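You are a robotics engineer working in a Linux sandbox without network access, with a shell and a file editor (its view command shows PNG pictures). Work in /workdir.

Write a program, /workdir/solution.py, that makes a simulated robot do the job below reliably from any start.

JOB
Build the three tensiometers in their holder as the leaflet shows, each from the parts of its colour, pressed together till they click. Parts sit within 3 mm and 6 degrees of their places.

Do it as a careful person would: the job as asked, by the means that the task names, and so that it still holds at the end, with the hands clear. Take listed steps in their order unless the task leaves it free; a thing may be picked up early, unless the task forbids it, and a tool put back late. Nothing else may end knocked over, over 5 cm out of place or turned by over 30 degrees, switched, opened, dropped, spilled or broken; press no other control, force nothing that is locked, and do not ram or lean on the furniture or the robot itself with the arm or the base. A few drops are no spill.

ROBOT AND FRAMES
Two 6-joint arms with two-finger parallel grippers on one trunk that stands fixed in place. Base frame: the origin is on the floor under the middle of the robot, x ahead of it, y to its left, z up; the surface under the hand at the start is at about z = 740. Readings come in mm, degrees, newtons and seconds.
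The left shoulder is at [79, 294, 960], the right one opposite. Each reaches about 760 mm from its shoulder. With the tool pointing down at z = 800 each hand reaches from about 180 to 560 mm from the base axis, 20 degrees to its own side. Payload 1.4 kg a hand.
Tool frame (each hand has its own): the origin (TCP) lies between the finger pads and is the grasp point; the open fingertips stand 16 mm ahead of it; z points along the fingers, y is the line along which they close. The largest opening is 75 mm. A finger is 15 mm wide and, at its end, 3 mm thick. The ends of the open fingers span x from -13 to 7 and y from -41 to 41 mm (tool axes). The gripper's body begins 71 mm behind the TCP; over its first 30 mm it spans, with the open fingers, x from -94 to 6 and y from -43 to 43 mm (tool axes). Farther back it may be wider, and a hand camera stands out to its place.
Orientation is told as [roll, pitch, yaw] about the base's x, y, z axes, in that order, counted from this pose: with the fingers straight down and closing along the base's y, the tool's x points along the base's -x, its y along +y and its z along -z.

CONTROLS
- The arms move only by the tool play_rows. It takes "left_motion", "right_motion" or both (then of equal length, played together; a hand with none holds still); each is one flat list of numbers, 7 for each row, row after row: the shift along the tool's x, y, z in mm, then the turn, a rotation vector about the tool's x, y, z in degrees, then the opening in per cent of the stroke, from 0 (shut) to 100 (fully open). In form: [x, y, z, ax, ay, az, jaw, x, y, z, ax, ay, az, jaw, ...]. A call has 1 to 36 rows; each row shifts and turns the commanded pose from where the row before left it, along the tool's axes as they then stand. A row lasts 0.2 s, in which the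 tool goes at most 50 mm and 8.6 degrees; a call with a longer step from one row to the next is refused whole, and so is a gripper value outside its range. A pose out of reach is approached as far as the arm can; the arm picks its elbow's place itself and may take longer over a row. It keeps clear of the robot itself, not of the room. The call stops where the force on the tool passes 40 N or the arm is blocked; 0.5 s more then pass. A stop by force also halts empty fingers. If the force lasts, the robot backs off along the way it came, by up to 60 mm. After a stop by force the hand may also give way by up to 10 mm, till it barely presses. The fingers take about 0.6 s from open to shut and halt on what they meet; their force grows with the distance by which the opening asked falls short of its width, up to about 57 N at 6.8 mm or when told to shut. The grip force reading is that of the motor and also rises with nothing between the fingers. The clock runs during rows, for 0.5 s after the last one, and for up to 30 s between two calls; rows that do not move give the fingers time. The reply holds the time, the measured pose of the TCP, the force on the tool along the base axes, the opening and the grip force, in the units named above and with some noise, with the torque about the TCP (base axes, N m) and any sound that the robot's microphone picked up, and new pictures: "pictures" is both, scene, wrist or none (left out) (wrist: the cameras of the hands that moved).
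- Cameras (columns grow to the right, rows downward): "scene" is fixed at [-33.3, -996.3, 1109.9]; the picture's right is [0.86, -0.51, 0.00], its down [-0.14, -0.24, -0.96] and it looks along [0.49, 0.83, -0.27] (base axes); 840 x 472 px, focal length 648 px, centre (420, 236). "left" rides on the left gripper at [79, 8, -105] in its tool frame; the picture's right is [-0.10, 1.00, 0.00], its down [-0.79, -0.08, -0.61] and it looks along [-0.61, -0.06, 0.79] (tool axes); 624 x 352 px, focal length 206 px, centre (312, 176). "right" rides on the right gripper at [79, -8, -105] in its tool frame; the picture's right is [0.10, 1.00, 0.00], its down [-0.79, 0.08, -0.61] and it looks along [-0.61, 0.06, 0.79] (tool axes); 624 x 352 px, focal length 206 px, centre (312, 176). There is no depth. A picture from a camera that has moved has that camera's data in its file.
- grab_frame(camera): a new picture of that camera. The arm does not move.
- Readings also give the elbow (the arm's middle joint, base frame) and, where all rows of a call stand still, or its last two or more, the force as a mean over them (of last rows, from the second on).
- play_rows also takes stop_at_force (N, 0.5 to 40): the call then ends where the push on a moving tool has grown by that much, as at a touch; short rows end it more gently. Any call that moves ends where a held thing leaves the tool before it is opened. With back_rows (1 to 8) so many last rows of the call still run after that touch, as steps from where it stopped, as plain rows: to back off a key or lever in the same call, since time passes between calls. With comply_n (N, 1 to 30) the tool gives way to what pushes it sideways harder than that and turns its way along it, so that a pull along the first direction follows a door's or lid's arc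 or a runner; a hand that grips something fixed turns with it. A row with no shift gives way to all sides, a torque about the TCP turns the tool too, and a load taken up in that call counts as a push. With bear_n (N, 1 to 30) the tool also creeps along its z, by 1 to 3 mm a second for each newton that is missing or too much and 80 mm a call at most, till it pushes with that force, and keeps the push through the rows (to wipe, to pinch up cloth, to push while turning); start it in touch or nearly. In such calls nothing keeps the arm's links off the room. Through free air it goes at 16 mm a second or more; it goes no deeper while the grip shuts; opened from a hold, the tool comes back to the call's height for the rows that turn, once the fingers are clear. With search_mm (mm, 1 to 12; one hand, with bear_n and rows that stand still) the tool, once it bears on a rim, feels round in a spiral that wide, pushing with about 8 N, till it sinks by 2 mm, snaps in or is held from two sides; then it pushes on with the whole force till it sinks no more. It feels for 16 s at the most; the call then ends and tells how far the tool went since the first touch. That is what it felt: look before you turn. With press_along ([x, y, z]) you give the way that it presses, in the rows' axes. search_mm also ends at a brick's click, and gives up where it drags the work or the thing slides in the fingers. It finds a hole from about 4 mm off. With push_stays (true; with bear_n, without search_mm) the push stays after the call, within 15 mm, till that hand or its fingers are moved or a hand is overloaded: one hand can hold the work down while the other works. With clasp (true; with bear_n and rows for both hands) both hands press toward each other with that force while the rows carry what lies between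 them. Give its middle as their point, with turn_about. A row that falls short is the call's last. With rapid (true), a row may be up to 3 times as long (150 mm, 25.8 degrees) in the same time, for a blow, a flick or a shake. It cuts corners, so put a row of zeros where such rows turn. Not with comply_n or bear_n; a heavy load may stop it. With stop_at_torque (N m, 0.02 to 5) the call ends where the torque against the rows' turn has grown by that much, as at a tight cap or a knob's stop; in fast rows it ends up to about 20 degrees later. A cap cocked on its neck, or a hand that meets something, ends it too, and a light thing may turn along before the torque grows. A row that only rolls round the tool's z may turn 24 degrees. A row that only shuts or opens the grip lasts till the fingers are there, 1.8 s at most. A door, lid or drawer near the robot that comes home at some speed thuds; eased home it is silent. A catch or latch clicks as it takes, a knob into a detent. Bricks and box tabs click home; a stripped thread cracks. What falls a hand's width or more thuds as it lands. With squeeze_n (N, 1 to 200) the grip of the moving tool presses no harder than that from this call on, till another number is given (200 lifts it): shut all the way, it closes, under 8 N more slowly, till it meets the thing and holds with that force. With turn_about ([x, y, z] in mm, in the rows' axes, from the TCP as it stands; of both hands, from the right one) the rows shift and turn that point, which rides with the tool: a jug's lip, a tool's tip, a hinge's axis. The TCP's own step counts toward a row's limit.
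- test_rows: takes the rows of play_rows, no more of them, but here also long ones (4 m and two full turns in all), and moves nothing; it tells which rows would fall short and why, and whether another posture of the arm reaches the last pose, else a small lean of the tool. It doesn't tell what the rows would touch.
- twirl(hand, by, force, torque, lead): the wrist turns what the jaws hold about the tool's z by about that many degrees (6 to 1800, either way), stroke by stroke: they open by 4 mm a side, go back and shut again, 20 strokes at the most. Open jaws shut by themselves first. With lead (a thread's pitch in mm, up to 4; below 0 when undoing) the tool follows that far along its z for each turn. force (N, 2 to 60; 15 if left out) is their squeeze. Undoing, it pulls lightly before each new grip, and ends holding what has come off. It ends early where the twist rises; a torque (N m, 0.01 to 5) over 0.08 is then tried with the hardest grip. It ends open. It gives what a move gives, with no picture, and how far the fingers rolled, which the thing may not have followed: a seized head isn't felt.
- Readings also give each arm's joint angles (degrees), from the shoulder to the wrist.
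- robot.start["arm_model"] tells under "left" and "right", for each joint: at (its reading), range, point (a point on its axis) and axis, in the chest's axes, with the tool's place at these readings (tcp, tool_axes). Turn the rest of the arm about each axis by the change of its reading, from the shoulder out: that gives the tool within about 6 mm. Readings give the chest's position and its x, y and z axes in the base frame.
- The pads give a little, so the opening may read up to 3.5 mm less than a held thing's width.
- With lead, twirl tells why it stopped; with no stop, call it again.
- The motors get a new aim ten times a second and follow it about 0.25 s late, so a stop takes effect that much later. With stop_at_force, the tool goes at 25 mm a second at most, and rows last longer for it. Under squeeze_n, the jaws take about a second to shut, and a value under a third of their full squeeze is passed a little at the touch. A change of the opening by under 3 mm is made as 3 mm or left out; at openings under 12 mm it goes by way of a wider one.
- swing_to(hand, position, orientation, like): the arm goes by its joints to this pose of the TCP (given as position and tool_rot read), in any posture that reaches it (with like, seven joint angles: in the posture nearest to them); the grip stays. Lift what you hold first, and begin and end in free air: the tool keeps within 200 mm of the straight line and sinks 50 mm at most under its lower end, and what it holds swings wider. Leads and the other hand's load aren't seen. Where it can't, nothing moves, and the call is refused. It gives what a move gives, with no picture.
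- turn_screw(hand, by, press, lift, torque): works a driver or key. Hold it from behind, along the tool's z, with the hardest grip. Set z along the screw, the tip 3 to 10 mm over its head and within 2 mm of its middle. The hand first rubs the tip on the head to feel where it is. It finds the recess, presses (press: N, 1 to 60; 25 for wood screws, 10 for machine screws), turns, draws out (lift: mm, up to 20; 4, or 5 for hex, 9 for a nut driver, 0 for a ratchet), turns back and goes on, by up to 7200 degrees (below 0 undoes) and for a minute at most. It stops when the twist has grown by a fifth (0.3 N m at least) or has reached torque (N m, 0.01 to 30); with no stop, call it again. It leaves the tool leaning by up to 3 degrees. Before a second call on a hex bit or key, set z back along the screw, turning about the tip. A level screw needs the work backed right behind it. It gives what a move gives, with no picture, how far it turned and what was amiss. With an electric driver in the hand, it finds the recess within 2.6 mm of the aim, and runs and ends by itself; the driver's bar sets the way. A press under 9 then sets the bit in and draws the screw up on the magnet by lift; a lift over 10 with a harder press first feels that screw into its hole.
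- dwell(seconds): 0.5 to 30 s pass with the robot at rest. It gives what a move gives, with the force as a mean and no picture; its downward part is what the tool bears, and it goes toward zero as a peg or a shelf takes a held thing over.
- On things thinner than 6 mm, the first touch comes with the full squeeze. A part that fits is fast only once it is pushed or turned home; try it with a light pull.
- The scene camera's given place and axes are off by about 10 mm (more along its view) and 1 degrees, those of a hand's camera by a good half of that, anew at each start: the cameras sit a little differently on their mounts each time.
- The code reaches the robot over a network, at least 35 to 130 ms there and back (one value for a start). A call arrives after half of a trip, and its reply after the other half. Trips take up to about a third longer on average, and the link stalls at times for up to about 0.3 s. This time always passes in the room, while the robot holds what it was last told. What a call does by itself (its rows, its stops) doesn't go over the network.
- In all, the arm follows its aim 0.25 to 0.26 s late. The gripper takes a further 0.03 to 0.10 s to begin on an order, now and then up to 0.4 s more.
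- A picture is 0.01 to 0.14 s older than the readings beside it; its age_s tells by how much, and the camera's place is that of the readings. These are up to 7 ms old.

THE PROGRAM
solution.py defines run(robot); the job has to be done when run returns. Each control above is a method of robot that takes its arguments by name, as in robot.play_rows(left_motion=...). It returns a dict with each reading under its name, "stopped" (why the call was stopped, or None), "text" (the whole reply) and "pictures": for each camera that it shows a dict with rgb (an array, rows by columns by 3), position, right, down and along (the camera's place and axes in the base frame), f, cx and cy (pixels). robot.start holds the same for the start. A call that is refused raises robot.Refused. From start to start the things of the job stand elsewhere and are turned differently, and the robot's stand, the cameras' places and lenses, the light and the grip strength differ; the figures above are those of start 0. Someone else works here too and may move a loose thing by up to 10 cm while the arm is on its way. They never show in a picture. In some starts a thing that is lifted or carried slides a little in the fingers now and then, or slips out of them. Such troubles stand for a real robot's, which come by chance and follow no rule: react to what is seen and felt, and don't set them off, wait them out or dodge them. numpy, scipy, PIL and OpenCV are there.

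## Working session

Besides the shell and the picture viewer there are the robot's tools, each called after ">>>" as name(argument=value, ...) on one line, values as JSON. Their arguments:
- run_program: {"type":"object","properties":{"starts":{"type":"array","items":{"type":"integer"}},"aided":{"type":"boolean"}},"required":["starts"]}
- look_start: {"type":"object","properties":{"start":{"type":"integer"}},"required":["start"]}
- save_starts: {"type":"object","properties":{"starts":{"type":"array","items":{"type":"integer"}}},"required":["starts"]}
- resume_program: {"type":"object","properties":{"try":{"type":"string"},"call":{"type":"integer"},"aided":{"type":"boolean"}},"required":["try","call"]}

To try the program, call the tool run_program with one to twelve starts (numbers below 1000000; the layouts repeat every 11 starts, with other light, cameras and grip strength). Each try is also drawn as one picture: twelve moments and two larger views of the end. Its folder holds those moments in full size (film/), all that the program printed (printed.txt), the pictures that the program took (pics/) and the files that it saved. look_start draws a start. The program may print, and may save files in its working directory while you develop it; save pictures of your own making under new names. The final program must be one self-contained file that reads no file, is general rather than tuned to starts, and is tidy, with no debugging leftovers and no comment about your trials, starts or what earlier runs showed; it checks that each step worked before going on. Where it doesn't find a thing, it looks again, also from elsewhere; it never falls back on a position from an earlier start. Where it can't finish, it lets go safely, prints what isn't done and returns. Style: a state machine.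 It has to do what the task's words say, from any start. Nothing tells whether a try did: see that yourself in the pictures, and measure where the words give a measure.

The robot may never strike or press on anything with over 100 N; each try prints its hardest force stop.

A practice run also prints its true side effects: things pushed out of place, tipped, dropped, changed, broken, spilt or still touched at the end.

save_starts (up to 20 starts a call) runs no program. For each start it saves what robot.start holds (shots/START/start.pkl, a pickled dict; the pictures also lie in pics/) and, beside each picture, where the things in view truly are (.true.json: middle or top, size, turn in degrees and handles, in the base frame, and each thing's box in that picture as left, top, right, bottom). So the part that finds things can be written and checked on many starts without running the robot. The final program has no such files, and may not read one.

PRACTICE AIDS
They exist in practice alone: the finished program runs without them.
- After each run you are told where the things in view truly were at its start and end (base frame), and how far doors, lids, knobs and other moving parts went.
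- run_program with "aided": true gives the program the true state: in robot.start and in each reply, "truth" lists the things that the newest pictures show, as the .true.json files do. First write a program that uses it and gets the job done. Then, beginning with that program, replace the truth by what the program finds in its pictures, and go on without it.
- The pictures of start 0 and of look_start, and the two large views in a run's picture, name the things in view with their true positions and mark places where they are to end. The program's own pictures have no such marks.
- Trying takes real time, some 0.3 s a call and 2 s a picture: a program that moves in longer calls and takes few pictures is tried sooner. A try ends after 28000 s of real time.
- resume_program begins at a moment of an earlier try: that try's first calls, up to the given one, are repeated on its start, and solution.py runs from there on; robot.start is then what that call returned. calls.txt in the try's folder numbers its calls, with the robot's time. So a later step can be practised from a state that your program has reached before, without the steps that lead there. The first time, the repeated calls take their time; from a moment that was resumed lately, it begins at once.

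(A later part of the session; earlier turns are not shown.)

```bash
cd /workdir; cat src/h_job.py
```

```text
from g_plan import *  #DEV


# ---------------------------------------------------------------- the job

SURVEY_INWARD = [(0, 9, 96, 75, 0, 0), (42, 4, 105, 71, 0, -21), (33, 3, 109, 69, 0, 96), (36, 27, 75, 66, -16, 6),
                 (36, 24, 87, 41, -3, -60), (21, 24, 87, 49, 16, 60), (8, 28, 78, 46, 0, 0)]
SURVEY_OUTWARD = {"left": [(5, 20, 86, 60, -10, 59), (9, 23, 84, 55, 10, -59)],
                  "right": [(-9, 20, 86, 60, -10, 59), (-7, 23, 84, 55, 10, -59), (-34, 22, 83, 63, 0, -9),
                            (-33, 3, 109, 69, 0, -96), (-21, 11, 96, 73, 0, 22)]}
BORE_EDGE, SWAY = 10.7, 1.6
HOOK = [(0, 0, 4), (18, -2.2, 2), (18, -2.2, -3.5), (18, 3.2, -3.5), (9, 3.2, -3.5), (0, 3.2, -4.5), (0, 0, -9)]
SOFT_SQUEEZE, ENTRY_FORCE, UNKNOWN_HOLD = 5.0, 6.0, 0.3
AIM_OFFSETS, TRIM_GAIN = (0.0, 0.0, -2.7, 2.7, -5.4, 5.4), 0.6
MOST_PLANS, MOST_RESCUES, MOST_TRIMS, MOST_ENTRIES, MOST_PRESSES, MOST_SETBACKS = 10, 8, 6, len(AIM_OFFSETS), 3, 60


class Job:
    """The state machine. Each state is a method that does one step, checks it and gives the next state."""

    def __init__(self, robot):
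        self.robot, self.drive = robot, Drive(robot)
        self.world = World(self.drive)
        self.planner = Planner(self.world)
        self.todo = list(itertools.product(STEPS, COLOURS))
        self.put_off, self.silent, self.views, self.doubted = [], [], [], []
        self.arm = self.move = self.hold = self.aim = self.pusher = self.placed = None
        self.to_stack = self.in_place = self.pressed = False
        self.tries, self.searches = Counter(), Counter()
        self.entries = self.rounds = self.setbacks = 0

    def run(self):
        state = self.survey
        while state:
            self.trace(state)  #DEV
            try:
                state = state()
            except Exception as trouble:
                if isinstance(trouble, SystemError): raise  #DEV
                if not isinstance(trouble, Setback): __import__('traceback').print_exc(file=sys.stdout)  #DEV
                print("setback:", trouble)
                self.setbacks += 1
                state = self.recover if self.setbacks < MOST_SETBACKS + 15 else None
        for kind, colour in self.put_off + self.todo:
            print(f"not done: the {COLOURS[colour]} tensiometer's {kind}")
        for kind, colour in self.silent:
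            print(f"pressed, but not heard to click: the {COLOURS[colour]} tensiometer's {kind}")

    # ------------------------------------------------------------ motions

    def checked(self, reply):
        if reply["stopped"]:
            raise Setback(reply["stopped"])

    def travel(self, goal):
        """Takes the working arm to some joint angles by a free path."""
        path = Space(self.world, self.arm, other_parked=False).route(goal)
        if path is None:
            raise Setback(f"no free path for the {self.arm.hand} arm")
        self.checked(self.drive.travel(self.arm, path))

    def use(self, arm):
        """Makes one arm the working one; the other goes out of the way."""
        other = self.drive.other(arm)
        if np.abs(other.q - other.park).max() > 3:
            self.arm = other
            self.travel(other.park)
        self.arm = arm

    def close_in(self, goal, step, tolerance):
        """Takes the tool straight to a pose and trims what the soft joints leave over; gives what remains."""
        arm = self.arm
        self.checked(self.drive.slide(arm, goal, step))
        for trim in range(MOST_TRIMS):
            rest = difference(goal, arm.tool)
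            if not tolerance + 0.2 * trim < norm(rest[:3]) < 8 or (arm.force[2] > 9 and rest[2] < 0):
                break
            self.checked(self.drive.slide(arm, nudged(arm.tool, TRIM_GAIN * rest, arm.tool[:3, 3]), step))
        return norm(goal[:3, 3] - arm.tool[:3, 3])

    def reach(self, goal, step=12.0, tolerance=1.0):
        short = self.close_in(goal, step, tolerance)
        if short > tolerance + 2.2:
            raise Setback(f"the {self.arm.hand} hand is held up {short:.0f} mm short")

    def shift(self, way, step=16.0):
        self.checked(self.drive.slide(self.arm, shifted(self.arm.tool, way), step))

    def bringing(self, T):
        """The tool's pose, nearest to its present one, that puts the held part's lower end and axis at T."""
        held = self.arm.held()
        end = held.point(0)
        return nudged(self.arm.tool, np.r_[T[:3, 3] - end, turn_onto(held.axis, T[:3, 2])], end)

    def look(self, target=None, unsure=()):
        self.views = [self.world.look(self.arm, target, unsure)]

    def look_again(self, point, target=None, unsure=()):
        """Adds a picture of a point from a new direction, if there is a place to take it from."""
        arm, q = self.planner.vantage(point, [view.eye for view in self.views])
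        if arm:
            self.use(arm)
            self.travel(q)
            self.views.append(self.world.look(arm, target, unsure))

    def tour(self, arm, offset=0.0):
        """Moves an arm through its overview poses; yields at each."""
        for q in SURVEY_INWARD + SURVEY_OUTWARD[arm.hand]:
            self.use(arm)
            q = (np.array(q) + offset * np.array([5, -5, -2, 2, 0, 12])) * [-arm.side, 1, 1, 1, -arm.side, -arm.side]
            path = Space(self.world, arm, other_parked=False).route(q)
            if path is not None and Space(self.world, arm).gaps(q, FULL_OPEN, None, 20).min() > 15:
                self.checked(self.drive.travel(arm, path))
                yield

    # ------------------------------------------------------------ states: finding and choosing

    def survey(self):
        """Calibrates the arms and maps the bench."""
        views = []
        for offset in (0, 1):
            views += [self.world.snap(arm) for arm in self.drive.arms for _ in self.tour(arm, offset)]
            if self.world.calibrate(views):
                self.world.map(views)
                return self.choose
        print("the holder was not found")
        return self.finish

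    def sought(self):
        """The missing parts that are worth another search; the one whose turn it is gets the most."""
        kind, colour = self.todo[0]
        return [part for part in self.world.missing
                if self.searches[part] < (4 if not self.candidates() and part.serves(kind, colour) else 1)]

    def candidates(self):
        """The loose parts that will do for the present step; one that is on the stack already rules out the others."""
        kind, colour = self.todo[0]
        parts = [part for part in self.world.parts if part.serves(kind, colour)]
        return [part for part in parts if self.world.perch(part, colour) is not None] or parts

    def lookouts(self, parts):
        """Adds picture after picture: of where some parts were last, then of the whole bench; yields at each."""
        yield
        for part in [part for part in parts if part.T[2, 3] > TABLE - 50]:
            for _ in range(3):
                if part in self.world.missing:
                    self.look_again(np.r_[part.centre[:2], TABLE + 15])
                    yield
        for arm in sorted(self.drive.arms, key=lambda arm: arm is not self.arm):
            for _ in self.tour(arm, (1, -1, 0, 2)[max(self.searches[part] for part in parts) % 4]):
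                self.views.append(self.world.look(arm))
                yield

    def search(self):
        """Looks for missing parts; each find is confirmed from a second direction."""
        parts = self.sought()
        self.searches.update(parts)
        for _ in self.lookouts(parts):
            finds = self.world.spot(self.views)
            for find in finds:
                self.look_again(find.centre)
            if finds:
                self.world.discover(self.views)
            if not any(part in self.world.missing for part in parts):
                break
        self.views = []
        return self.choose

    def choose(self):
        """Plans the next transfer: of the part whose turn it is, or of one that has to make way or come forward."""
        if self.setbacks > MOST_SETBACKS:
            return self.finish
        if not self.todo:
            return self.take_up_again if self.put_off and self.rounds < 2 else self.finish
        if self.sought():
            return self.search
        (kind, colour), parts = self.todo[0], self.candidates()
        height = self.world.perch(parts[0], colour) if parts else None
        self.entries, self.to_stack, self.pressed, self.drive.clicked = 0, False, False, False
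        self.in_place = kind in PUSH_FITS and height is not None and height < 6 and self.tries["press"] % MOST_PRESSES > 0
        self.move = self.tries["rescue"] < MOST_RESCUES and self.planner.rescue(self.todo)
        if self.move:
            self.tries["rescue"], self.in_place = self.tries["rescue"] + 1, False
        elif parts and self.tries["plan"] < MOST_PLANS:
            self.tries["plan"] += 1
            self.move, self.to_stack = (self.planner.take_hold(parts[0]), True) if self.in_place \
                else self.planner.fetch(parts, colour)
        return self.approach if self.move else self.abandon

    def next_step(self, todo):
        self.todo, self.doubted, self.world.tried = todo, [], []
        self.tries.clear()
        return self.choose

    def abandon(self):
        """Puts one tensiometer off and goes on with the others."""
        colour = self.todo[0][1]
        self.put_off += [step for step in self.todo if step[1] == colour]
        return self.next_step([step for step in self.todo if step[1] != colour])

    def take_up_again(self):
        """Gives what was put off another round."""
        todo, self.put_off = sorted(self.put_off, key=lambda step: STEPS.index(step[0])), []
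        self.rounds += 1
        self.searches.clear()
        return self.next_step(todo)

    # ------------------------------------------------------------ states: picking up

    def sight(self, part):
        """Looks at a part; it is given up if it shows badly, unless a search has confirmed it at that place."""
        self.look(part)
        if part in self.world.parts and self.world.agreement(part) < 0.28 and not self.in_place \
                and not any(norm(part.centre - place) < 4 for place in self.doubted):
            self.doubted.append(part.centre)
            self.world.lose(part)
        return part in self.world.parts

    def approach(self):
        """Brings the open fingers round the part, by eye."""
        part, arm, self.hold = self.move.part, self.move.grip.arm, self.move.pick
        on_part = inverse(part.T) @ self.hold.tool
        self.world.tried.append((arm, self.hold.tool))
        self.use(arm)
        arm.jaw = self.hold.opening
        self.travel(arm.solve(shifted(self.hold.tool, self.hold.way_out)))
        if not self.sight(part):
            return self.choose
        way_in = shifted(part.T @ on_part, np.linspace(1, 0, 7)[:, None] * self.hold.way_out)
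        if np.isinf(Space(self.world, arm).toll(way_in[None], self.hold.opening, slack=0.6)[0]):
            return self.choose
        self.reach(way_in[4], 20.0, 1.6)
        if not self.sight(part):
            self.shift(0.7 * self.hold.way_out)
            return self.choose
        self.reach(part.T @ on_part, 7.0)
        return self.grasp

    def grasp(self):
        """Shuts the fingers clear of the bench, checks the width, lifts the part and measures how it sits."""
        arm, part, grip = self.arm, self.move.part, self.move.grip
        for _ in range(5):
            if arm.force[2] > 6:
                self.shift(UP)
        planned, actual = part.at(grip.T), part.at(inverse(arm.tool) @ part.T)
        off = np.r_[actual.centre - planned.centre, turn_onto(planned.axis, actual.axis)]
        self.world.remove(part)
        arm.taken = nudged(grip.T, off * [1, 0, 1, 0, 1, 0], planned.centre)
        arm.load = part.at(arm.taken)
        self.drive.grip(arm, 0, SOFT_SQUEEZE if part.kind == "collar" else 200.0)
        if not grip.width - 5.5 < arm.opening < max(grip.width, 2 * part.radius) + 3:
            self.world.lose(self.let_go())
            raise Setback(f"the fingers did not meet the {part} as expected")
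        if self.in_place:
            self.pusher = Pusher(self.drive, arm, self.bringing(self.world.place_of(*self.todo[0])))
            return self.press
        tops = [s.point(s.length)[2] for s in self.world.stacks.values() if norm((s.centre - part.centre)[:2]) < 15]
        self.shift(max([LIFT] + [top - part.lowest() + 15 for top in tops]) * UP, 9.0)
        self.look()
        return self.carry

    def let_go(self):
        """Opens the fingers; gives the part as it was held."""
        part, self.arm.load, self.views = self.arm.load.at(self.arm.held().T), None, []
        self.drive.grip(self.arm, max(self.hold.opening, self.arm.opening + 6))
        return part

    # ------------------------------------------------------------ states: putting down

    def carry(self):
        """Takes the held part over its goal, by a hold that suits the way it sits in the fingers."""
        arm = self.arm
        grips = [Grip(arm, arm.load.T, arm.opening + 1.5, 0.0)]
        goal = self.move.goal.with_grips(grips)
        if not goal.hold(0):
            self.to_stack = False
            goal = self.planner.nearest_rest(arm.held(), grips)
        if not goal:
            return self.drop
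        self.move, self.hold = self.move._replace(goal=goal), goal.hold(0)
        self.world.tried.append((arm, self.hold.tool))
        self.travel(arm.solve(shifted(self.hold.tool, goal.rise * UP)))
        return self.line_up if self.to_stack else self.set_down

    def set_down(self):
        """Puts the held part on the bench and looks where it has come to rest."""
        rest = self.move.goal.part
        self.look()
        self.reach(self.bringing(shifted(rest.T, 8 * UP)), 14.0, 2.0)
        self.checked(self.drive.slide(self.arm, self.bringing(rest.T), 3.0))
        part = self.release()
        self.world.add(part, settle(part, self.world.things))
        self.sight(part)
        return self.choose

    def release(self):
        """Opens the fingers and backs off; gives the part as it was left."""
        part = self.let_go()
        self.drive.slide(self.arm, shifted(self.arm.tool, self.hold.way_out), 11.0)
        return part

    def drop(self):
        """Lowers a part that fits no planned place straight onto whatever is below, and lets go."""
        arm = self.arm
        depths = np.arange(0.0, arm.held().lowest() - TABLE, 2.0)
        q = arm.solve(shifted(arm.tool, -depths[:, None] * UP))
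        gaps = Space(self.world, arm).gaps(np.nan_to_num(q), arm.opening, arm.load, 2).min(1)
        self.drive.play(arm, q[:np.cumprod((joint_room(q) > 0) & (gaps > 0)).sum():3], still=1)
        self.world.lose(self.let_go())
        self.shift(STAND_OFF * UP)
        return self.choose

    # ------------------------------------------------------------ states: assembling

    def line_up(self):
        """Centres the held part just over its seat, by eye; later attempts aim off along the line of sight."""
        arm, (kind, colour) = self.arm, self.todo[0]
        for _ in range(2):
            self.look(self.world.stacks.get(colour))
            seat = self.world.place_of(kind, colour)
            if self.entries and arm.load_agreement < UNKNOWN_HOLD:
                return self.put_back
            if angle(arm.held().axis, seat[:3, 2]) > 8:
                return self.try_again
            sight_line = heading(bearing(arm.held().point(0) - self.views[0].eye))
            self.aim = shifted(seat, AIM_OFFSETS[self.entries % MOST_ENTRIES] * sight_line)
            aim = self.aim @ pose((self.world.entry(kind, colour) + 5) * UP)
            for trim in range(MOST_TRIMS):
                rest = difference(self.bringing(aim), arm.tool)
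                off = aim[:3, 3] - arm.held().point(0)
                if norm(off[:2]) < 0.6 + 0.1 * trim and abs(off[2]) < 2 + 0.3 * trim:
                    break
                gain = TRIM_GAIN if trim and norm(off) < 8 else 1.0
                self.checked(self.drive.slide(arm, nudged(arm.tool, gain * rest, arm.tool[:3, 3]), 8.0))
        self.drive.clicked = False
        return self.thread if kind == "collar" else self.enter

    def try_again(self):
        """Lifts a part clear of its seat, to bring it up afresh."""
        self.entries += 1
        self.shift(HOVER * UP)
        return self.carry if self.entries < MOST_ENTRIES else self.put_back

    def hook(self, shoulder, way):
        """The tool's path that tilts the held collar, hooks one edge of its bore over the shoulder and levels it."""
        axis, level = shoulder[:3, 2], self.bringing(shoulder)
        ahead = way * unit(np.cross(self.arm.tool[:3, 1], axis))
        edge = pose(shoulder[:3, 3] - BORE_EDGE * ahead, np.c_[ahead, np.cross(axis, ahead), axis])
        keys = [edge @ pose([x, 0, z], about(1, -tilt)) @ inverse(edge) @ level for tilt, x, z in HOOK]
        return np.vstack([between(a, b, 2.5, 3.0) for a, b in zip([self.arm.tool] + keys, keys)])

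    def thread(self):
        """Hooks a collar over the shaft's shoulder and checks that it then slides down freely."""
        arm, world, (kind, colour) = self.arm, self.world, self.todo[0]
        seat, entry = self.aim, world.entry(kind, colour)
        shoulder, lowest = entry - SPIGOT, self.planner.short_of_seat(kind, colour)
        space = Space(world, arm, [world.stacks[colour]])
        hooks = [self.hook(seat @ pose(shoulder * UP), way) for way in ((1, -1), (-1, 1))[self.entries % 2]]
        path = next((tools for tools in hooks if np.isfinite(space.toll(tools[None], arm.opening)[0])), None)
        if path is not None:
            self.checked(self.drive.play(arm, arm.solve(path), still=1))
        pusher = Pusher(self.drive, arm, self.bringing(seat))
        for step in (8, 10, 25, 25):
            self.checked(pusher.go(max(pusher.level - step, lowest)))
            if pusher.height > pusher.level + 5 or pusher.level == lowest:
                break
        if pusher.height < shoulder - 22:
            return self.leave
        self.checked(pusher.go(entry + 6))
        return self.try_again

    def enter(self):
        """Feels the part down into its seat, with no more force than that takes."""
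        kind, colour = self.todo[0]
        entry, force = self.world.entry(kind, colour), 0.0
        pusher = self.pusher = Pusher(self.drive, self.arm, self.bringing(self.aim))
        self.checked(pusher.go(entry - 4))
        while pusher.height > 2.5 and force <= ENTRY_FORCE:
            before = pusher.height
            self.checked(pusher.go(max(0.0, before - (5 if before > entry - 6 else 9)), force))
            if pusher.height > before - 1.5:
                force += 2.0
        if kind in PUSH_FITS and pusher.height < entry - 6.5:
            return self.press
        pusher.go(pusher.height)
        if kind not in PUSH_FITS and pusher.height < entry - 8:
            return self.leave
        pusher.go(entry + 6)
        self.entries += 1
        return self.line_up if self.entries < MOST_ENTRIES else self.put_back

    def press(self):
        """Presses the part straight down, harder step by step, till it clicks."""
        pusher = self.pusher
        pusher.seated = self.bringing(self.world.place_of(*self.todo[0], upright=True))
        self.tries["press"], self.pressed = self.tries["press"] + 1, True
        owing = any(step[1] == self.todo[0][1] for step in self.silent)
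        while (owing or not self.drive.clicked) and pusher.harder():
            pass
        pusher.go(0.0)
        return self.plumb

    def plumb(self):
        """Sways the stack round, less and less, in a light grip, which frees its foot from the hole's wall."""
        arm, upright, foot = self.arm, self.pusher.seated, self.world.holder.seat(self.todo[0][1])[:3, 3]
        self.drive.grip(arm, 0, SOFT_SQUEEZE)
        leans = np.r_[SWAY / 2, np.linspace(SWAY, 0.4, 24)]
        sway = [nudged(upright, np.r_[0, 0, 0, lean * heading(36 * k)], foot) for k, lean in enumerate(leans)]
        self.checked(self.drive.play(arm, arm.solve(np.array([*sway, upright])), still=1, start=self.pusher.commanded))
        self.close_in(upright, 3.0, 1.2)
        return self.leave

    def put_back(self):
        """Sets a part that won't go in down on the bench, to be taken afresh."""
        self.to_stack = False
        self.shift(HOVER * UP)
        rest = self.planner.nearest_rest(self.arm.held(), self.move.goal.grips)
        self.move = self.move._replace(goal=rest or self.move.goal)
        return self.carry if rest else self.drop

    def leave(self):
        """Lets go of the seated part."""
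        self.expect_home(self.release())
        return self.verify

    def expect_home(self, part):
        self.placed = part.at(self.world.place_of(*self.todo[0]))
        self.world.lose(self.placed)

    def verify(self):
        """Checks by eye, if need be from further sides, that the part is home."""
        (kind, colour), world, part = self.todo[0], self.world, self.placed
        self.look(world.stacks.get(colour), [part])
        for again in (True, True, False):
            seen = world.find_on_stack(part, colour, self.views)
            if not again or (seen and world.perch(seen, colour) < 3):
                break
            self.look_again(part.centre, world.stacks.get(colour), [part])
        home = seen and world.perch(seen, colour) < (6 if self.drive.clicked else 3)
        if kind in PUSH_FITS:
            home = (home or not seen) if self.drive.clicked else home and self.tries["press"] >= 2 * MOST_PRESSES
        self.placed = None
        if home or seen:
            world.missing.remove(part)
        if home:
            self.silent += [(kind, colour)] * (kind in PUSH_FITS and not self.drive.clicked)
            world.build(kind, colour)
            return self.next_step(self.todo[1:])
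        if seen:
            world.add(seen, spread(1.0, 1.0))
        return self.choose

    # ------------------------------------------------------------ states: trouble and the end

    def recover(self):
        """After a setback: goes on with a part that is still held, else clears the hand and plans afresh."""
        arm = self.arm
        self.drive.play(arm, still=4)
        if arm.load and arm.opening < self.move.grip.width - 6:
            part = self.let_go()
            if self.to_stack and norm((part.centre - self.move.goal.part.centre)[:2]) < 50:
                self.expect_home(part)
            else:
                self.world.lose(part)
        if arm.load and self.pressed:
            return self.leave
        space = Space(self.world, arm, other_parked=False)
        back = -arm.tool[:3, 2]
        ways = 50 * unit([UP, UP + back, back, self.hold.way_out if self.hold else UP])
        q = arm.solve(shifted(arm.tool, ways[:, None] * np.linspace(0.2, 1, 5)[:, None]))
        room = [space.gaps(path, arm.opening, arm.load, 15).min(1).sum() if joint_room(path).min() > 0 else -np.inf for path in q]
        if np.isfinite(max(room)):
            self.drive.play(arm, q[np.argmax(room)], still=1)
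        if self.world.holder is None:
            return self.survey
        if self.placed and self.setbacks <= MOST_SETBACKS:
            return self.verify
        self.look()
        if not arm.load:
            return self.choose
        self.entries += 1
        return self.carry if self.entries < MOST_ENTRIES else self.put_back if self.entries < 2 * MOST_ENTRIES else self.drop

    def finish(self):
        """Takes both hands clear."""
        for arm in self.drive.arms:
            self.use(arm)


def run(robot):
    Job(robot).run()
```

```bash
cd /workdir; cat src/g_plan.py
```

```text
from f_world import *  #DEV


# ---------------------------------------------------------------- planning

Grip = namedtuple("Grip", "arm T width cost")
Hold = namedtuple("Hold", "cost tool opening way_out")
Transfer = namedtuple("Transfer", "cost part grip pick goal")

LIFT, HOVER, STAND_OFF, PRESS_PLANNED = 45.0, 24.0, 65.0, 28.0
JOINT_LEVERS = np.array([8.0, 8.0, 6.0, 4.0, 3.0, 1.5])


def grips_for(part, arms):
    """The ways of holding a part, each as the part's pose in the tool's frame."""
    heights = {"cup": {52: 0, 57: 0.2, 22: 0.5}, "collar": {5.7: 0, 7.2: 1.5}, "tube": {8: 0, 39: 0.3}, "gauge": {25.5: 0, 20.5: 1},
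               "shaft": {8: 1, part.length - 14: 1, **{h: 0.2 * k for k, h in enumerate(np.arange(part.length - 26, 35, -24))}}
               }[part.kind]
    pads = {(0, 0, 3): 0, (0, 0, 7.5): 0.3, (0, 0, 10.5): 0.7, (0, 0, 12.5): 2}
    if part.kind == "collar":
        pads = {(0.5, 0, 12.3): 0.3, (2.2, 0, 13.2): 0, (3.5, 0, 13.6): 0.4}
    elif part.kind != "gauge":
        heights[part.length - 1.5] = 3
    grips = []
    for arm, pad in itertools.product(arms, pads):
        for height, lean in itertools.product(heights, np.arange(-180, 180, 7.5)):
            radius = next(radius for _, high, radius, _ in part.sections if height < high)
            T = pose(pad, about(1, 180 + lean)) @ pose(-height * UP)
            grips.append(Grip(arm, T, 2 * radius, pads[pad] + heights[height] + 0.4 * ramp(abs(lean), 35, 10)))
        if part.length < FULL_OPEN - 4 and part.kind != "collar":
            grips += [Grip(arm, pose(np.add(pad, (x, 0, 0)), about(0, side)) @ pose(-part.middle), part.length,
                           2 + pads[pad] + abs(x) / 3) for side in (90, -90) for x in (0, -3.5, 3.5)]
    return grips


class Space:
    """What one arm has to keep clear of."""

    NEAR, TOUCH, MARGIN = 7.0, 0.3, 24.0

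    def __init__(self, world, arm, without=(), extra=(), other_parked=True):
        self.arm, other = arm, world.drive.other(arm)
        other_arm = [Cylinder(pose(c), -r, r, r) for c, r in zip(*other.bulk(other.park if other_parked else other.q))]
        own_base = [Cylinder(pose(arm.model.root), -110, 35, 62)]
        things = [thing for thing in (*world.obstacles, *extra) if thing not in without]
        self.groups = [[box] for box in world.room()] + [other_arm, own_base] + [thing.solids() for thing in things]
        self.bounds = [(np.min([s.T[:3, 3] - s.extent for s in solids], 0), np.max([s.T[:3, 3] + s.extent for s in solids], 0))
                       for solids in self.groups]

    def gaps(self, q, opening, load, far):
        """The distance from the arm to each obstacle, up to far, for each row of joint angles."""
        centres, radii = self.arm.spheres(q, opening, load)
        owners, radii = np.repeat(np.arange(len(centres)), len(radii)), np.tile(radii, len(centres))
        gaps, centres = np.full((len(self.groups), len(centres)), float(far)), centres.reshape(-1, 3)
        bottoms = centres[:, 2] - radii - far
        for gap, solids, (low, high) in zip(gaps, self.groups, self.bounds):
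            near = np.flatnonzero(bottoms < high[2])
            for k in (1, 0):
                near = near[np.abs(centres[near, k] - (low[k] + high[k]) / 2) - radii[near] < (high[k] - low[k]) / 2 + far]
            if len(near):
                distances = np.min([solid.distance(centres[near]) for solid in solids], 0)
                np.minimum.at(gap, owners[near], distances - radii[near])
        return gaps.T

    def toll(self, tools, opening, wanted=NEAR, slack=0.0):
        """What it costs to pass along each row of tool poses; infinite where that can't be done."""
        q = self.arm.solve(tools)
        cost, ok = np.full(len(q), np.inf), joint_room(q).min(1) > 1
        if ok.any():
            gaps = self.gaps(q[ok].reshape(-1, 6), opening, None, wanted).reshape(ok.sum(), q.shape[1], -1).min(1)
            tight = (1 - gaps / wanted) ** 2
            cost[ok] = np.where(gaps.min(1) > self.TOUCH - slack, 0.4 * tight[:, 0] + 3 * tight[:, 1:].sum(1), np.inf)
        return cost

    def route(self, goal):
        """A free path to the goal, as joint angles for each row: the nearer to a thing, the slower. None if there is none."""
        arm = self.arm
        opening = arm.opening if arm.load else max(arm.opening, arm.jaw)
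        corners = self.corners(goal, opening)
        if corners is None:
            return None
        q = np.vstack([np.linspace(a, b, 2 + int(norm((b - a) * JOINT_LEVERS) / 4)) for a, b in zip(corners, corners[1:])])
        gaps = minimum_filter1d(self.gaps(q, opening, arm.load, 70).min(1), 21)[1:]
        steps = difference(links(q[1:])[3], links(q[:-1])[3])
        shifts, turns = norm(steps[:, :3]), norm(steps[:, 3:])
        rows = np.cumsum(np.maximum((shifts + 2 * turns) / np.clip(0.55 * gaps, 10, 36), turns / 5.5))
        return np.vstack([q[1:][np.diff(np.floor(rows), prepend=0) > 0], goal])

    def corners(self, goal, opening):
        """The corners of a free path in joint space, from a lazily checked roadmap; None if there is none."""
        arm, ends = self.arm, np.array([self.arm.q, goal])
        slack = 0.8 * self.gaps(ends, opening, arm.load, self.MARGIN) - 0.5

        def free(q):
            away = norm((q[:, None] - ends) * JOINT_LEVERS)[..., None]
            needed = np.minimum((slack + 0.12 * away).min(1), 0.8 * self.MARGIN)
            return (self.gaps(q, opening, arm.load, self.MARGIN) >= needed).all(1)

        def passable(a, b):
            return free(np.linspace(a, b, 3 + int(norm((b - a) * JOINT_LEVERS) / 10))).all()

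        if passable(*ends):
            return ends
        random = np.random.default_rng(0)
        raised = arm.solve(shifted(arm.model.tool(ends)[:, None], grid([0, -60], [0], [30, 70, 130]))).reshape(-1, 6)
        blend = ends[0] + random.random((160, 1)) * (ends[1] - ends[0])
        folded = blend + random.random((160, 1)) * (np.c_[blend[:, 0], np.tile([-15, 95, 60, 0, 0], (160, 1))] - blend)
        nodes = np.vstack([raised, folded + random.normal(size=(160, 6)) * [8, 8, 8, 12, 8, 10]])
        nodes = nodes[joint_room(nodes) > 2]
        nodes = np.vstack([ends, nodes[free(nodes)]])
        lengths, checked = norm((nodes[:, None] - nodes) * JOINT_LEVERS) + 20, set()
        for _ in range(1500):
            total, previous = dijkstra(lengths, indices=1, return_predecessors=True)
            if np.isinf(total[0]):
                break
            path = [0]
            while path[-1] != 1:
                path.append(previous[path[-1]])
            for a, b in zip(path, path[1:]):
                if (a, b) not in checked and not passable(nodes[a], nodes[b]):
                    lengths[a, b] = lengths[b, a] = np.inf
                    break
                checked.add((a, b))
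            else:
                return nodes[path]
        return None


def posture_cost(q):
    return np.where(joint_room(q) > 2, 4 * ramp(joint_room(q), 14, 2) ** 2 + (q[..., 4] / 65) ** 2 + (q[..., 5] / 120) ** 2,
                    np.inf)


def sight_cost(cameras, point):
    """It is bad if a point is out of the picture, or level with the camera, where its distance doesn't show."""
    _, down, ahead = carry(inverse(cameras), [point])[:, 0].T
    return 5 * ramp(np.abs(down / ahead), 0.7, 0.9) + 1.5 * ramp(np.abs(unit(point - cameras[:, :3, 3])[:, 2]), 0.35, 0.15)


class Site:
    """A part at one place, with the ways in which a hand can get at it there."""

    SPINS = pose(np.zeros(3), about(2, np.arange(0.0, 360.0, 10.0)))

    def __init__(self, world, part, grips, without, extra=(), rise=LIFT, seat=False):
        self.world, self.part, self.grips = world, part, grips
        self.without, self.extra, self.rise, self.seat = without, extra, rise, seat
        self.tools = along(part.T[:3, 3], part.axis) @ self.SPINS @ inverse(np.array([g.T for g in grips]))[:, None]
        self.rough = np.full(self.tools.shape[:2], np.inf)
        usable = (np.abs(self.tools[..., 2, 1]) < 0.55) & (self.tools[..., 2, 2] < 0.45)
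        for arm in {grip.arm for grip in grips}:
            own = usable & np.array([grip.arm is arm for grip in grips])[:, None]
            T, hand = self.tools[own], arm.hand_spheres(30.0)
            q = arm.solve(T)
            cost = np.maximum(posture_cost(q), posture_cost(arm.solve(shifted(T, rise * UP)))) + 4 * np.abs(T[:, 2, 1])
            cost[(T[:, 2, :3] @ hand[:, :3].T - hand[:, 3]).min(1) + T[:, 2, 3] < TABLE] = np.inf
            for tried in (tool for hand, tool in world.tried if hand is arm):
                cost += 2.5 * (norm(T[:, :3, 3] - tried[:3, 3]) < 15) * ((T[:, :3, :3] * tried[:3, :3]).sum((1, 2)) > 2.85)
            if seat:
                cost += 12 * (T[:, 2, 0] > -0.1) + sight_cost(T @ arm.model.mount(), part.point(-10))
            if seat and part.kind in PUSH_FITS:
                lead = arm.pressing(q, PRESS_PLANNED)
                cost = np.where(joint_room(lead) > 0, cost + np.abs(lead - q)[:, 3:].sum(1) / 12, np.inf)
            self.rough[own] = cost
        self.least, self.holds, self.spaces = self.rough.min(1), {}, {}

    def with_grips(self, grips):
        """The same site for a part as it sits in the hand; on the bench it may be let go of a little higher."""
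        for higher in (0, 2, 5, 9)[:1 if self.seat else 4]:
            site = Site(self.world, self.part.at(shifted(self.part.T, higher * UP)), grips, self.without, self.extra,
                        self.rise, self.seat)
            if site.hold(0):
                break
        return site

    def hold(self, k):
        """The best way to be at the part with one of the grips, or None."""
        if k not in self.holds:
            self.holds[k] = min(self.options(k), key=lambda hold: hold.cost, default=None)
        return self.holds[k]

    def options(self, k):
        arm, _, width, _ = self.grips[k]
        if arm not in self.spaces:
            self.spaces[arm] = [Space(self.world, arm, self.without, [*self.extra, *own]) for own in ([], [self.part])]
        around, with_part = self.spaces[arm]
        spins = np.flatnonzero(np.isfinite(self.rough[k]))
        best = np.inf
        for margin, aside in ((14, 0), (7, 0), (7, 1.7), (7, -1.7)):
            tools, opening = self.tools[k, spins] @ pose([0, aside, 0]), min(width + margin, FULL_OPEN)
            costs = self.rough[k, spins] + with_part.toll(tools[:, None], opening)
            for cost, tool, rough in sorted(zip(costs, tools, self.rough[k, spins]), key=lambda row: row[0]):
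                if cost >= best:
                    break
                rising = around.toll(shifted(tool, np.linspace(0, self.rise, 6)[1:, None] * UP)[None], width)[0]
                if np.isfinite(rising):
                    back = -tool[:3, 2]
                    ways = STAND_OFF * unit([back, back + UP, UP, back * [1, 1, 0] + 0.2 * UP])
                    paths = shifted(tool, ways[:, None] * np.array([0, 0.12, 0.26, 0.42, 0.6, 0.8, 1])[:, None])
                    tolls = with_part.toll(paths, opening) + 0.5 * with_part.toll(paths[:, -1:], opening, Space.MARGIN)
                    total = rough + tolls.min() + 0.5 * rising
                    if total < best:
                        best = total
                        yield Hold(total, tool, opening, ways[tolls.argmin()])
            if best < self.least[k] + 1:
                break

    def cheapest(self):
        """What the easiest hold on the part costs."""
        bounds, best = self.least + [grip.cost for grip in self.grips], np.inf
        for k in np.argsort(bounds):
            if bounds[k] >= best - 1:
                return best
            if self.hold(k):
                best = min(best, self.hold(k).cost + self.grips[k].cost)
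        return best


def least_cost(source, goal):
    return source.least + goal.least + [grip.cost for grip in source.grips]


def transfer(source, goal, limit=np.inf):
    """The cheapest way to take a part from one site to another in one grip, or None."""
    bounds, best = least_cost(source, goal), None
    for k in np.argsort(bounds):
        if bounds[k] >= limit - 0.3:
            break
        if source.hold(k) and goal.hold(k):
            cost = source.hold(k).cost + goal.hold(k).cost + source.grips[k].cost
            if cost < limit:
                limit, best = cost, Transfer(cost, source.part, source.grips[k], source.hold(k), goal)
    return best


class Planner:
    """Chooses how to take each part to its place, and where to look from."""

    GOOD_ENOUGH = 13.0

    def __init__(self, world):
        self.world, self.arms, self.judged = world, world.drive.arms, []

    def short_of_seat(self, kind, colour):
        """A collar is let go of where the hand's body nears the top of the shaft; it slides the rest of the way."""
        return max(1.0, self.world.entry(kind, colour) - 80) if kind == "collar" else 0.0

    def seat(self, part, colour, grips):
        """The site of a part's place on its stack."""
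        T, entry = self.world.place_of(part.kind, colour, upright=True), self.world.entry(part.kind, colour)
        short = self.short_of_seat(part.kind, colour)
        return Site(self.world, part.at(shifted(T, short * UP)), grips, [part], rise=entry - short + HOVER, seat=True)

    def free_spots(self, part):
        """A few places on the bare bench with room all round, in easy reach."""
        x0, _, y0, y1 = self.world.bench
        spots = grid(np.arange(x0 + 65, 600, 15), np.arange(y0 + 100, y1 - 150, 15), [TABLE + 0.8])
        room = np.min([solid.distance(spots + 8 * UP) for thing in self.world.things if thing is not part
                       for solid in thing.solids()], 0) - part.length / 2
        room = np.min([room, spots[:, 0] - x0 - 30, spots[:, 1] - y0 - 70], 0)
        awkward = np.min([np.abs(norm((spots - arm.model.root)[:, :2]) - 370) for arm in self.arms], 0)
        room[(np.abs(spots - self.world.holder.centre)[:, 1] < 270) & (spots[:, 0] > self.world.holder.centre[0] - 100)] = 0
        worth = np.where(room > 18, np.minimum(room, 65) - 0.25 * awkward - 0.03 * norm(spots - part.centre), -np.inf)
        chosen = []
        while len(chosen) < 4 and np.isfinite(worth.max()):
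            chosen.append(spots[worth.argmax()])
            worth[norm(spots - chosen[-1]) < 130] = -np.inf
        return chosen

    def rests(self, part, grips):
        """Sites on the bench at which a part can be set down."""
        return [Site(self.world, part.resting(spot, tilt, yaw), grips, [part])
                for spot in self.free_spots(part) for tilt in RESTING_TILTS[part.kind][:1 if part.kind == "collar" else 3]
                for yaw in (np.arange(0, 360, 30) if tilt else [0])]

    def fetch(self, parts, colour):
        """The next transfer toward seating one of these parts, and whether it ends on the stack."""
        grips = grips_for(parts[0], self.arms)
        sources = [Site(self.world, part, grips, [part]) for part in parts]
        seat = self.seat(parts[0], colour, grips)
        direct = min(filter(None, (transfer(source, seat) for source in sources)), key=lambda t: t.cost, default=None)
        if direct and direct.cost < self.GOOD_ENOUGH:
            return direct, True
        for source in sources:
            detour = self.regrasp(source, seat, direct.cost - 3 if direct else np.inf)
            if detour:
                return detour, False
        return (direct, True) if direct else (self.clear_round(parts[0]), False)

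    def take_hold(self, part):
        """A hold on a part that stands on its stack, for pressing it there."""
        site = Site(self.world, part, grips_for(part, self.arms), [part], rise=8.0, seat=True)
        return transfer(site, site)

    def rescue(self, steps):
        """A transfer that brings a part forward which the stacks, as they will be at its turn, would shut in."""
        world = self.world
        for part in [p for p in world.parts if norm(p.centre - world.holder.centre) < 330 and p not in self.judged]:
            turns = [k for k, step in enumerate(steps) if part.serves(*step)]
            grips, later = grips_for(part, self.arms), world.finished(steps[:max(turns, default=0)])
            now, then = (Site(world, part, grips, world.parts, extra).cheapest() for extra in ((), later))
            if then > now + 2.5:
                move = self.set_aside(Site(world, part, grips, [part]), self.rests(part, grips)) or self.clear_round(part)
                if move:
                    return move
            self.judged.append(part)
        return None

    def nearest_rest(self, part, grips):
        """The easiest place on the bench for a part that is in the hand."""
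        rests = [rest for rest in (site.with_grips(grips) for site in self.rests(part, grips)) if rest.hold(0)]
        return min(rests, key=lambda rest: rest.hold(0).cost + norm(rest.part.centre - part.centre) / 200, default=None)

    def regrasp(self, source, seat, limit):
        """A transfer to a place on the bench from which the part can be seated, or at least is nearer to upright."""
        part, best = source.part, None
        if np.isinf(source.cheapest()):
            return None
        rests = self.rests(part, source.grips)
        bounds = [max(least_cost(source, rest).min(), least_cost(rest, seat).min()) for rest in rests]
        for bound, rest in sorted(zip(bounds, rests), key=lambda row: row[0])[:25]:
            onward = bound < limit - 1 and transfer(rest, seat, limit)
            first = onward and transfer(source, rest, limit)
            if first:
                best, limit = first, max(first.cost, onward.cost)
        if np.isinf(limit):
            return self.set_aside(source, [rest for rest in rests if rest.part.tilt < part.tilt + 5])
        return best

    @staticmethod
    def set_aside(source, rests):
        best = None
        for rest in sorted(rests, key=lambda rest: least_cost(source, rest).min())[:12]:
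            best = transfer(source, rest, best.cost if best else np.inf) or best
        return best

    def clear_round(self, part):
        """A transfer that takes a loose neighbour out of the way."""
        for other in sorted(self.world.parts, key=lambda other: norm(other.centre - part.centre))[1:]:
            if norm(other.centre - part.centre) < 110:
                source = Site(self.world, other, grips_for(other, self.arms), [other])
                rests = [rest for rest in self.rests(other, source.grips) if norm(rest.part.centre - part.centre) > 130]
                move = self.set_aside(source, rests)
                if move:
                    return move
        return None

    def vantage(self, point, used, arms=None):
        """An arm and joint angles from which its camera sees a point, from a direction unlike the used ones."""
        best = (-np.inf, None, None)
        for arm in arms or self.arms:
            yaws, tilts, reach = grid(np.arange(-75, 76, 25), np.arange(-20, 81, 20), [110, 170]).T
            tools = tool_pose(np.tile(point, (len(yaws), 1)), yaws + bearing(point - arm.model.root), tilts)
            tools = tools @ pose(-np.c_[np.full(len(reach), 50), 0 * reach, reach])
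            costs = posture_cost(arm.solve(tools)) + 3 * Space(self.world, arm).toll(tools[:, None], FULL_OPEN, 35.0)
            for tool, cost in zip(tools[costs < 5], costs[costs < 5]):
                eye = (tool @ arm.model.mount())[:3, 3]
                hidden = cast_all(self.world.fixtures, eye, (point - eye)[None])[0][0] < 0.9
                worth = min([angle(eye - point, other - point) for other in used] + [45]) / 10 - cost - 5 * hidden
                worth -= norm((arm.solve(tool) - arm.q) * JOINT_LEVERS) / 600
                if worth > best[0]:
                    best = (worth, arm, arm.solve(tool))
        return best[1:]
```

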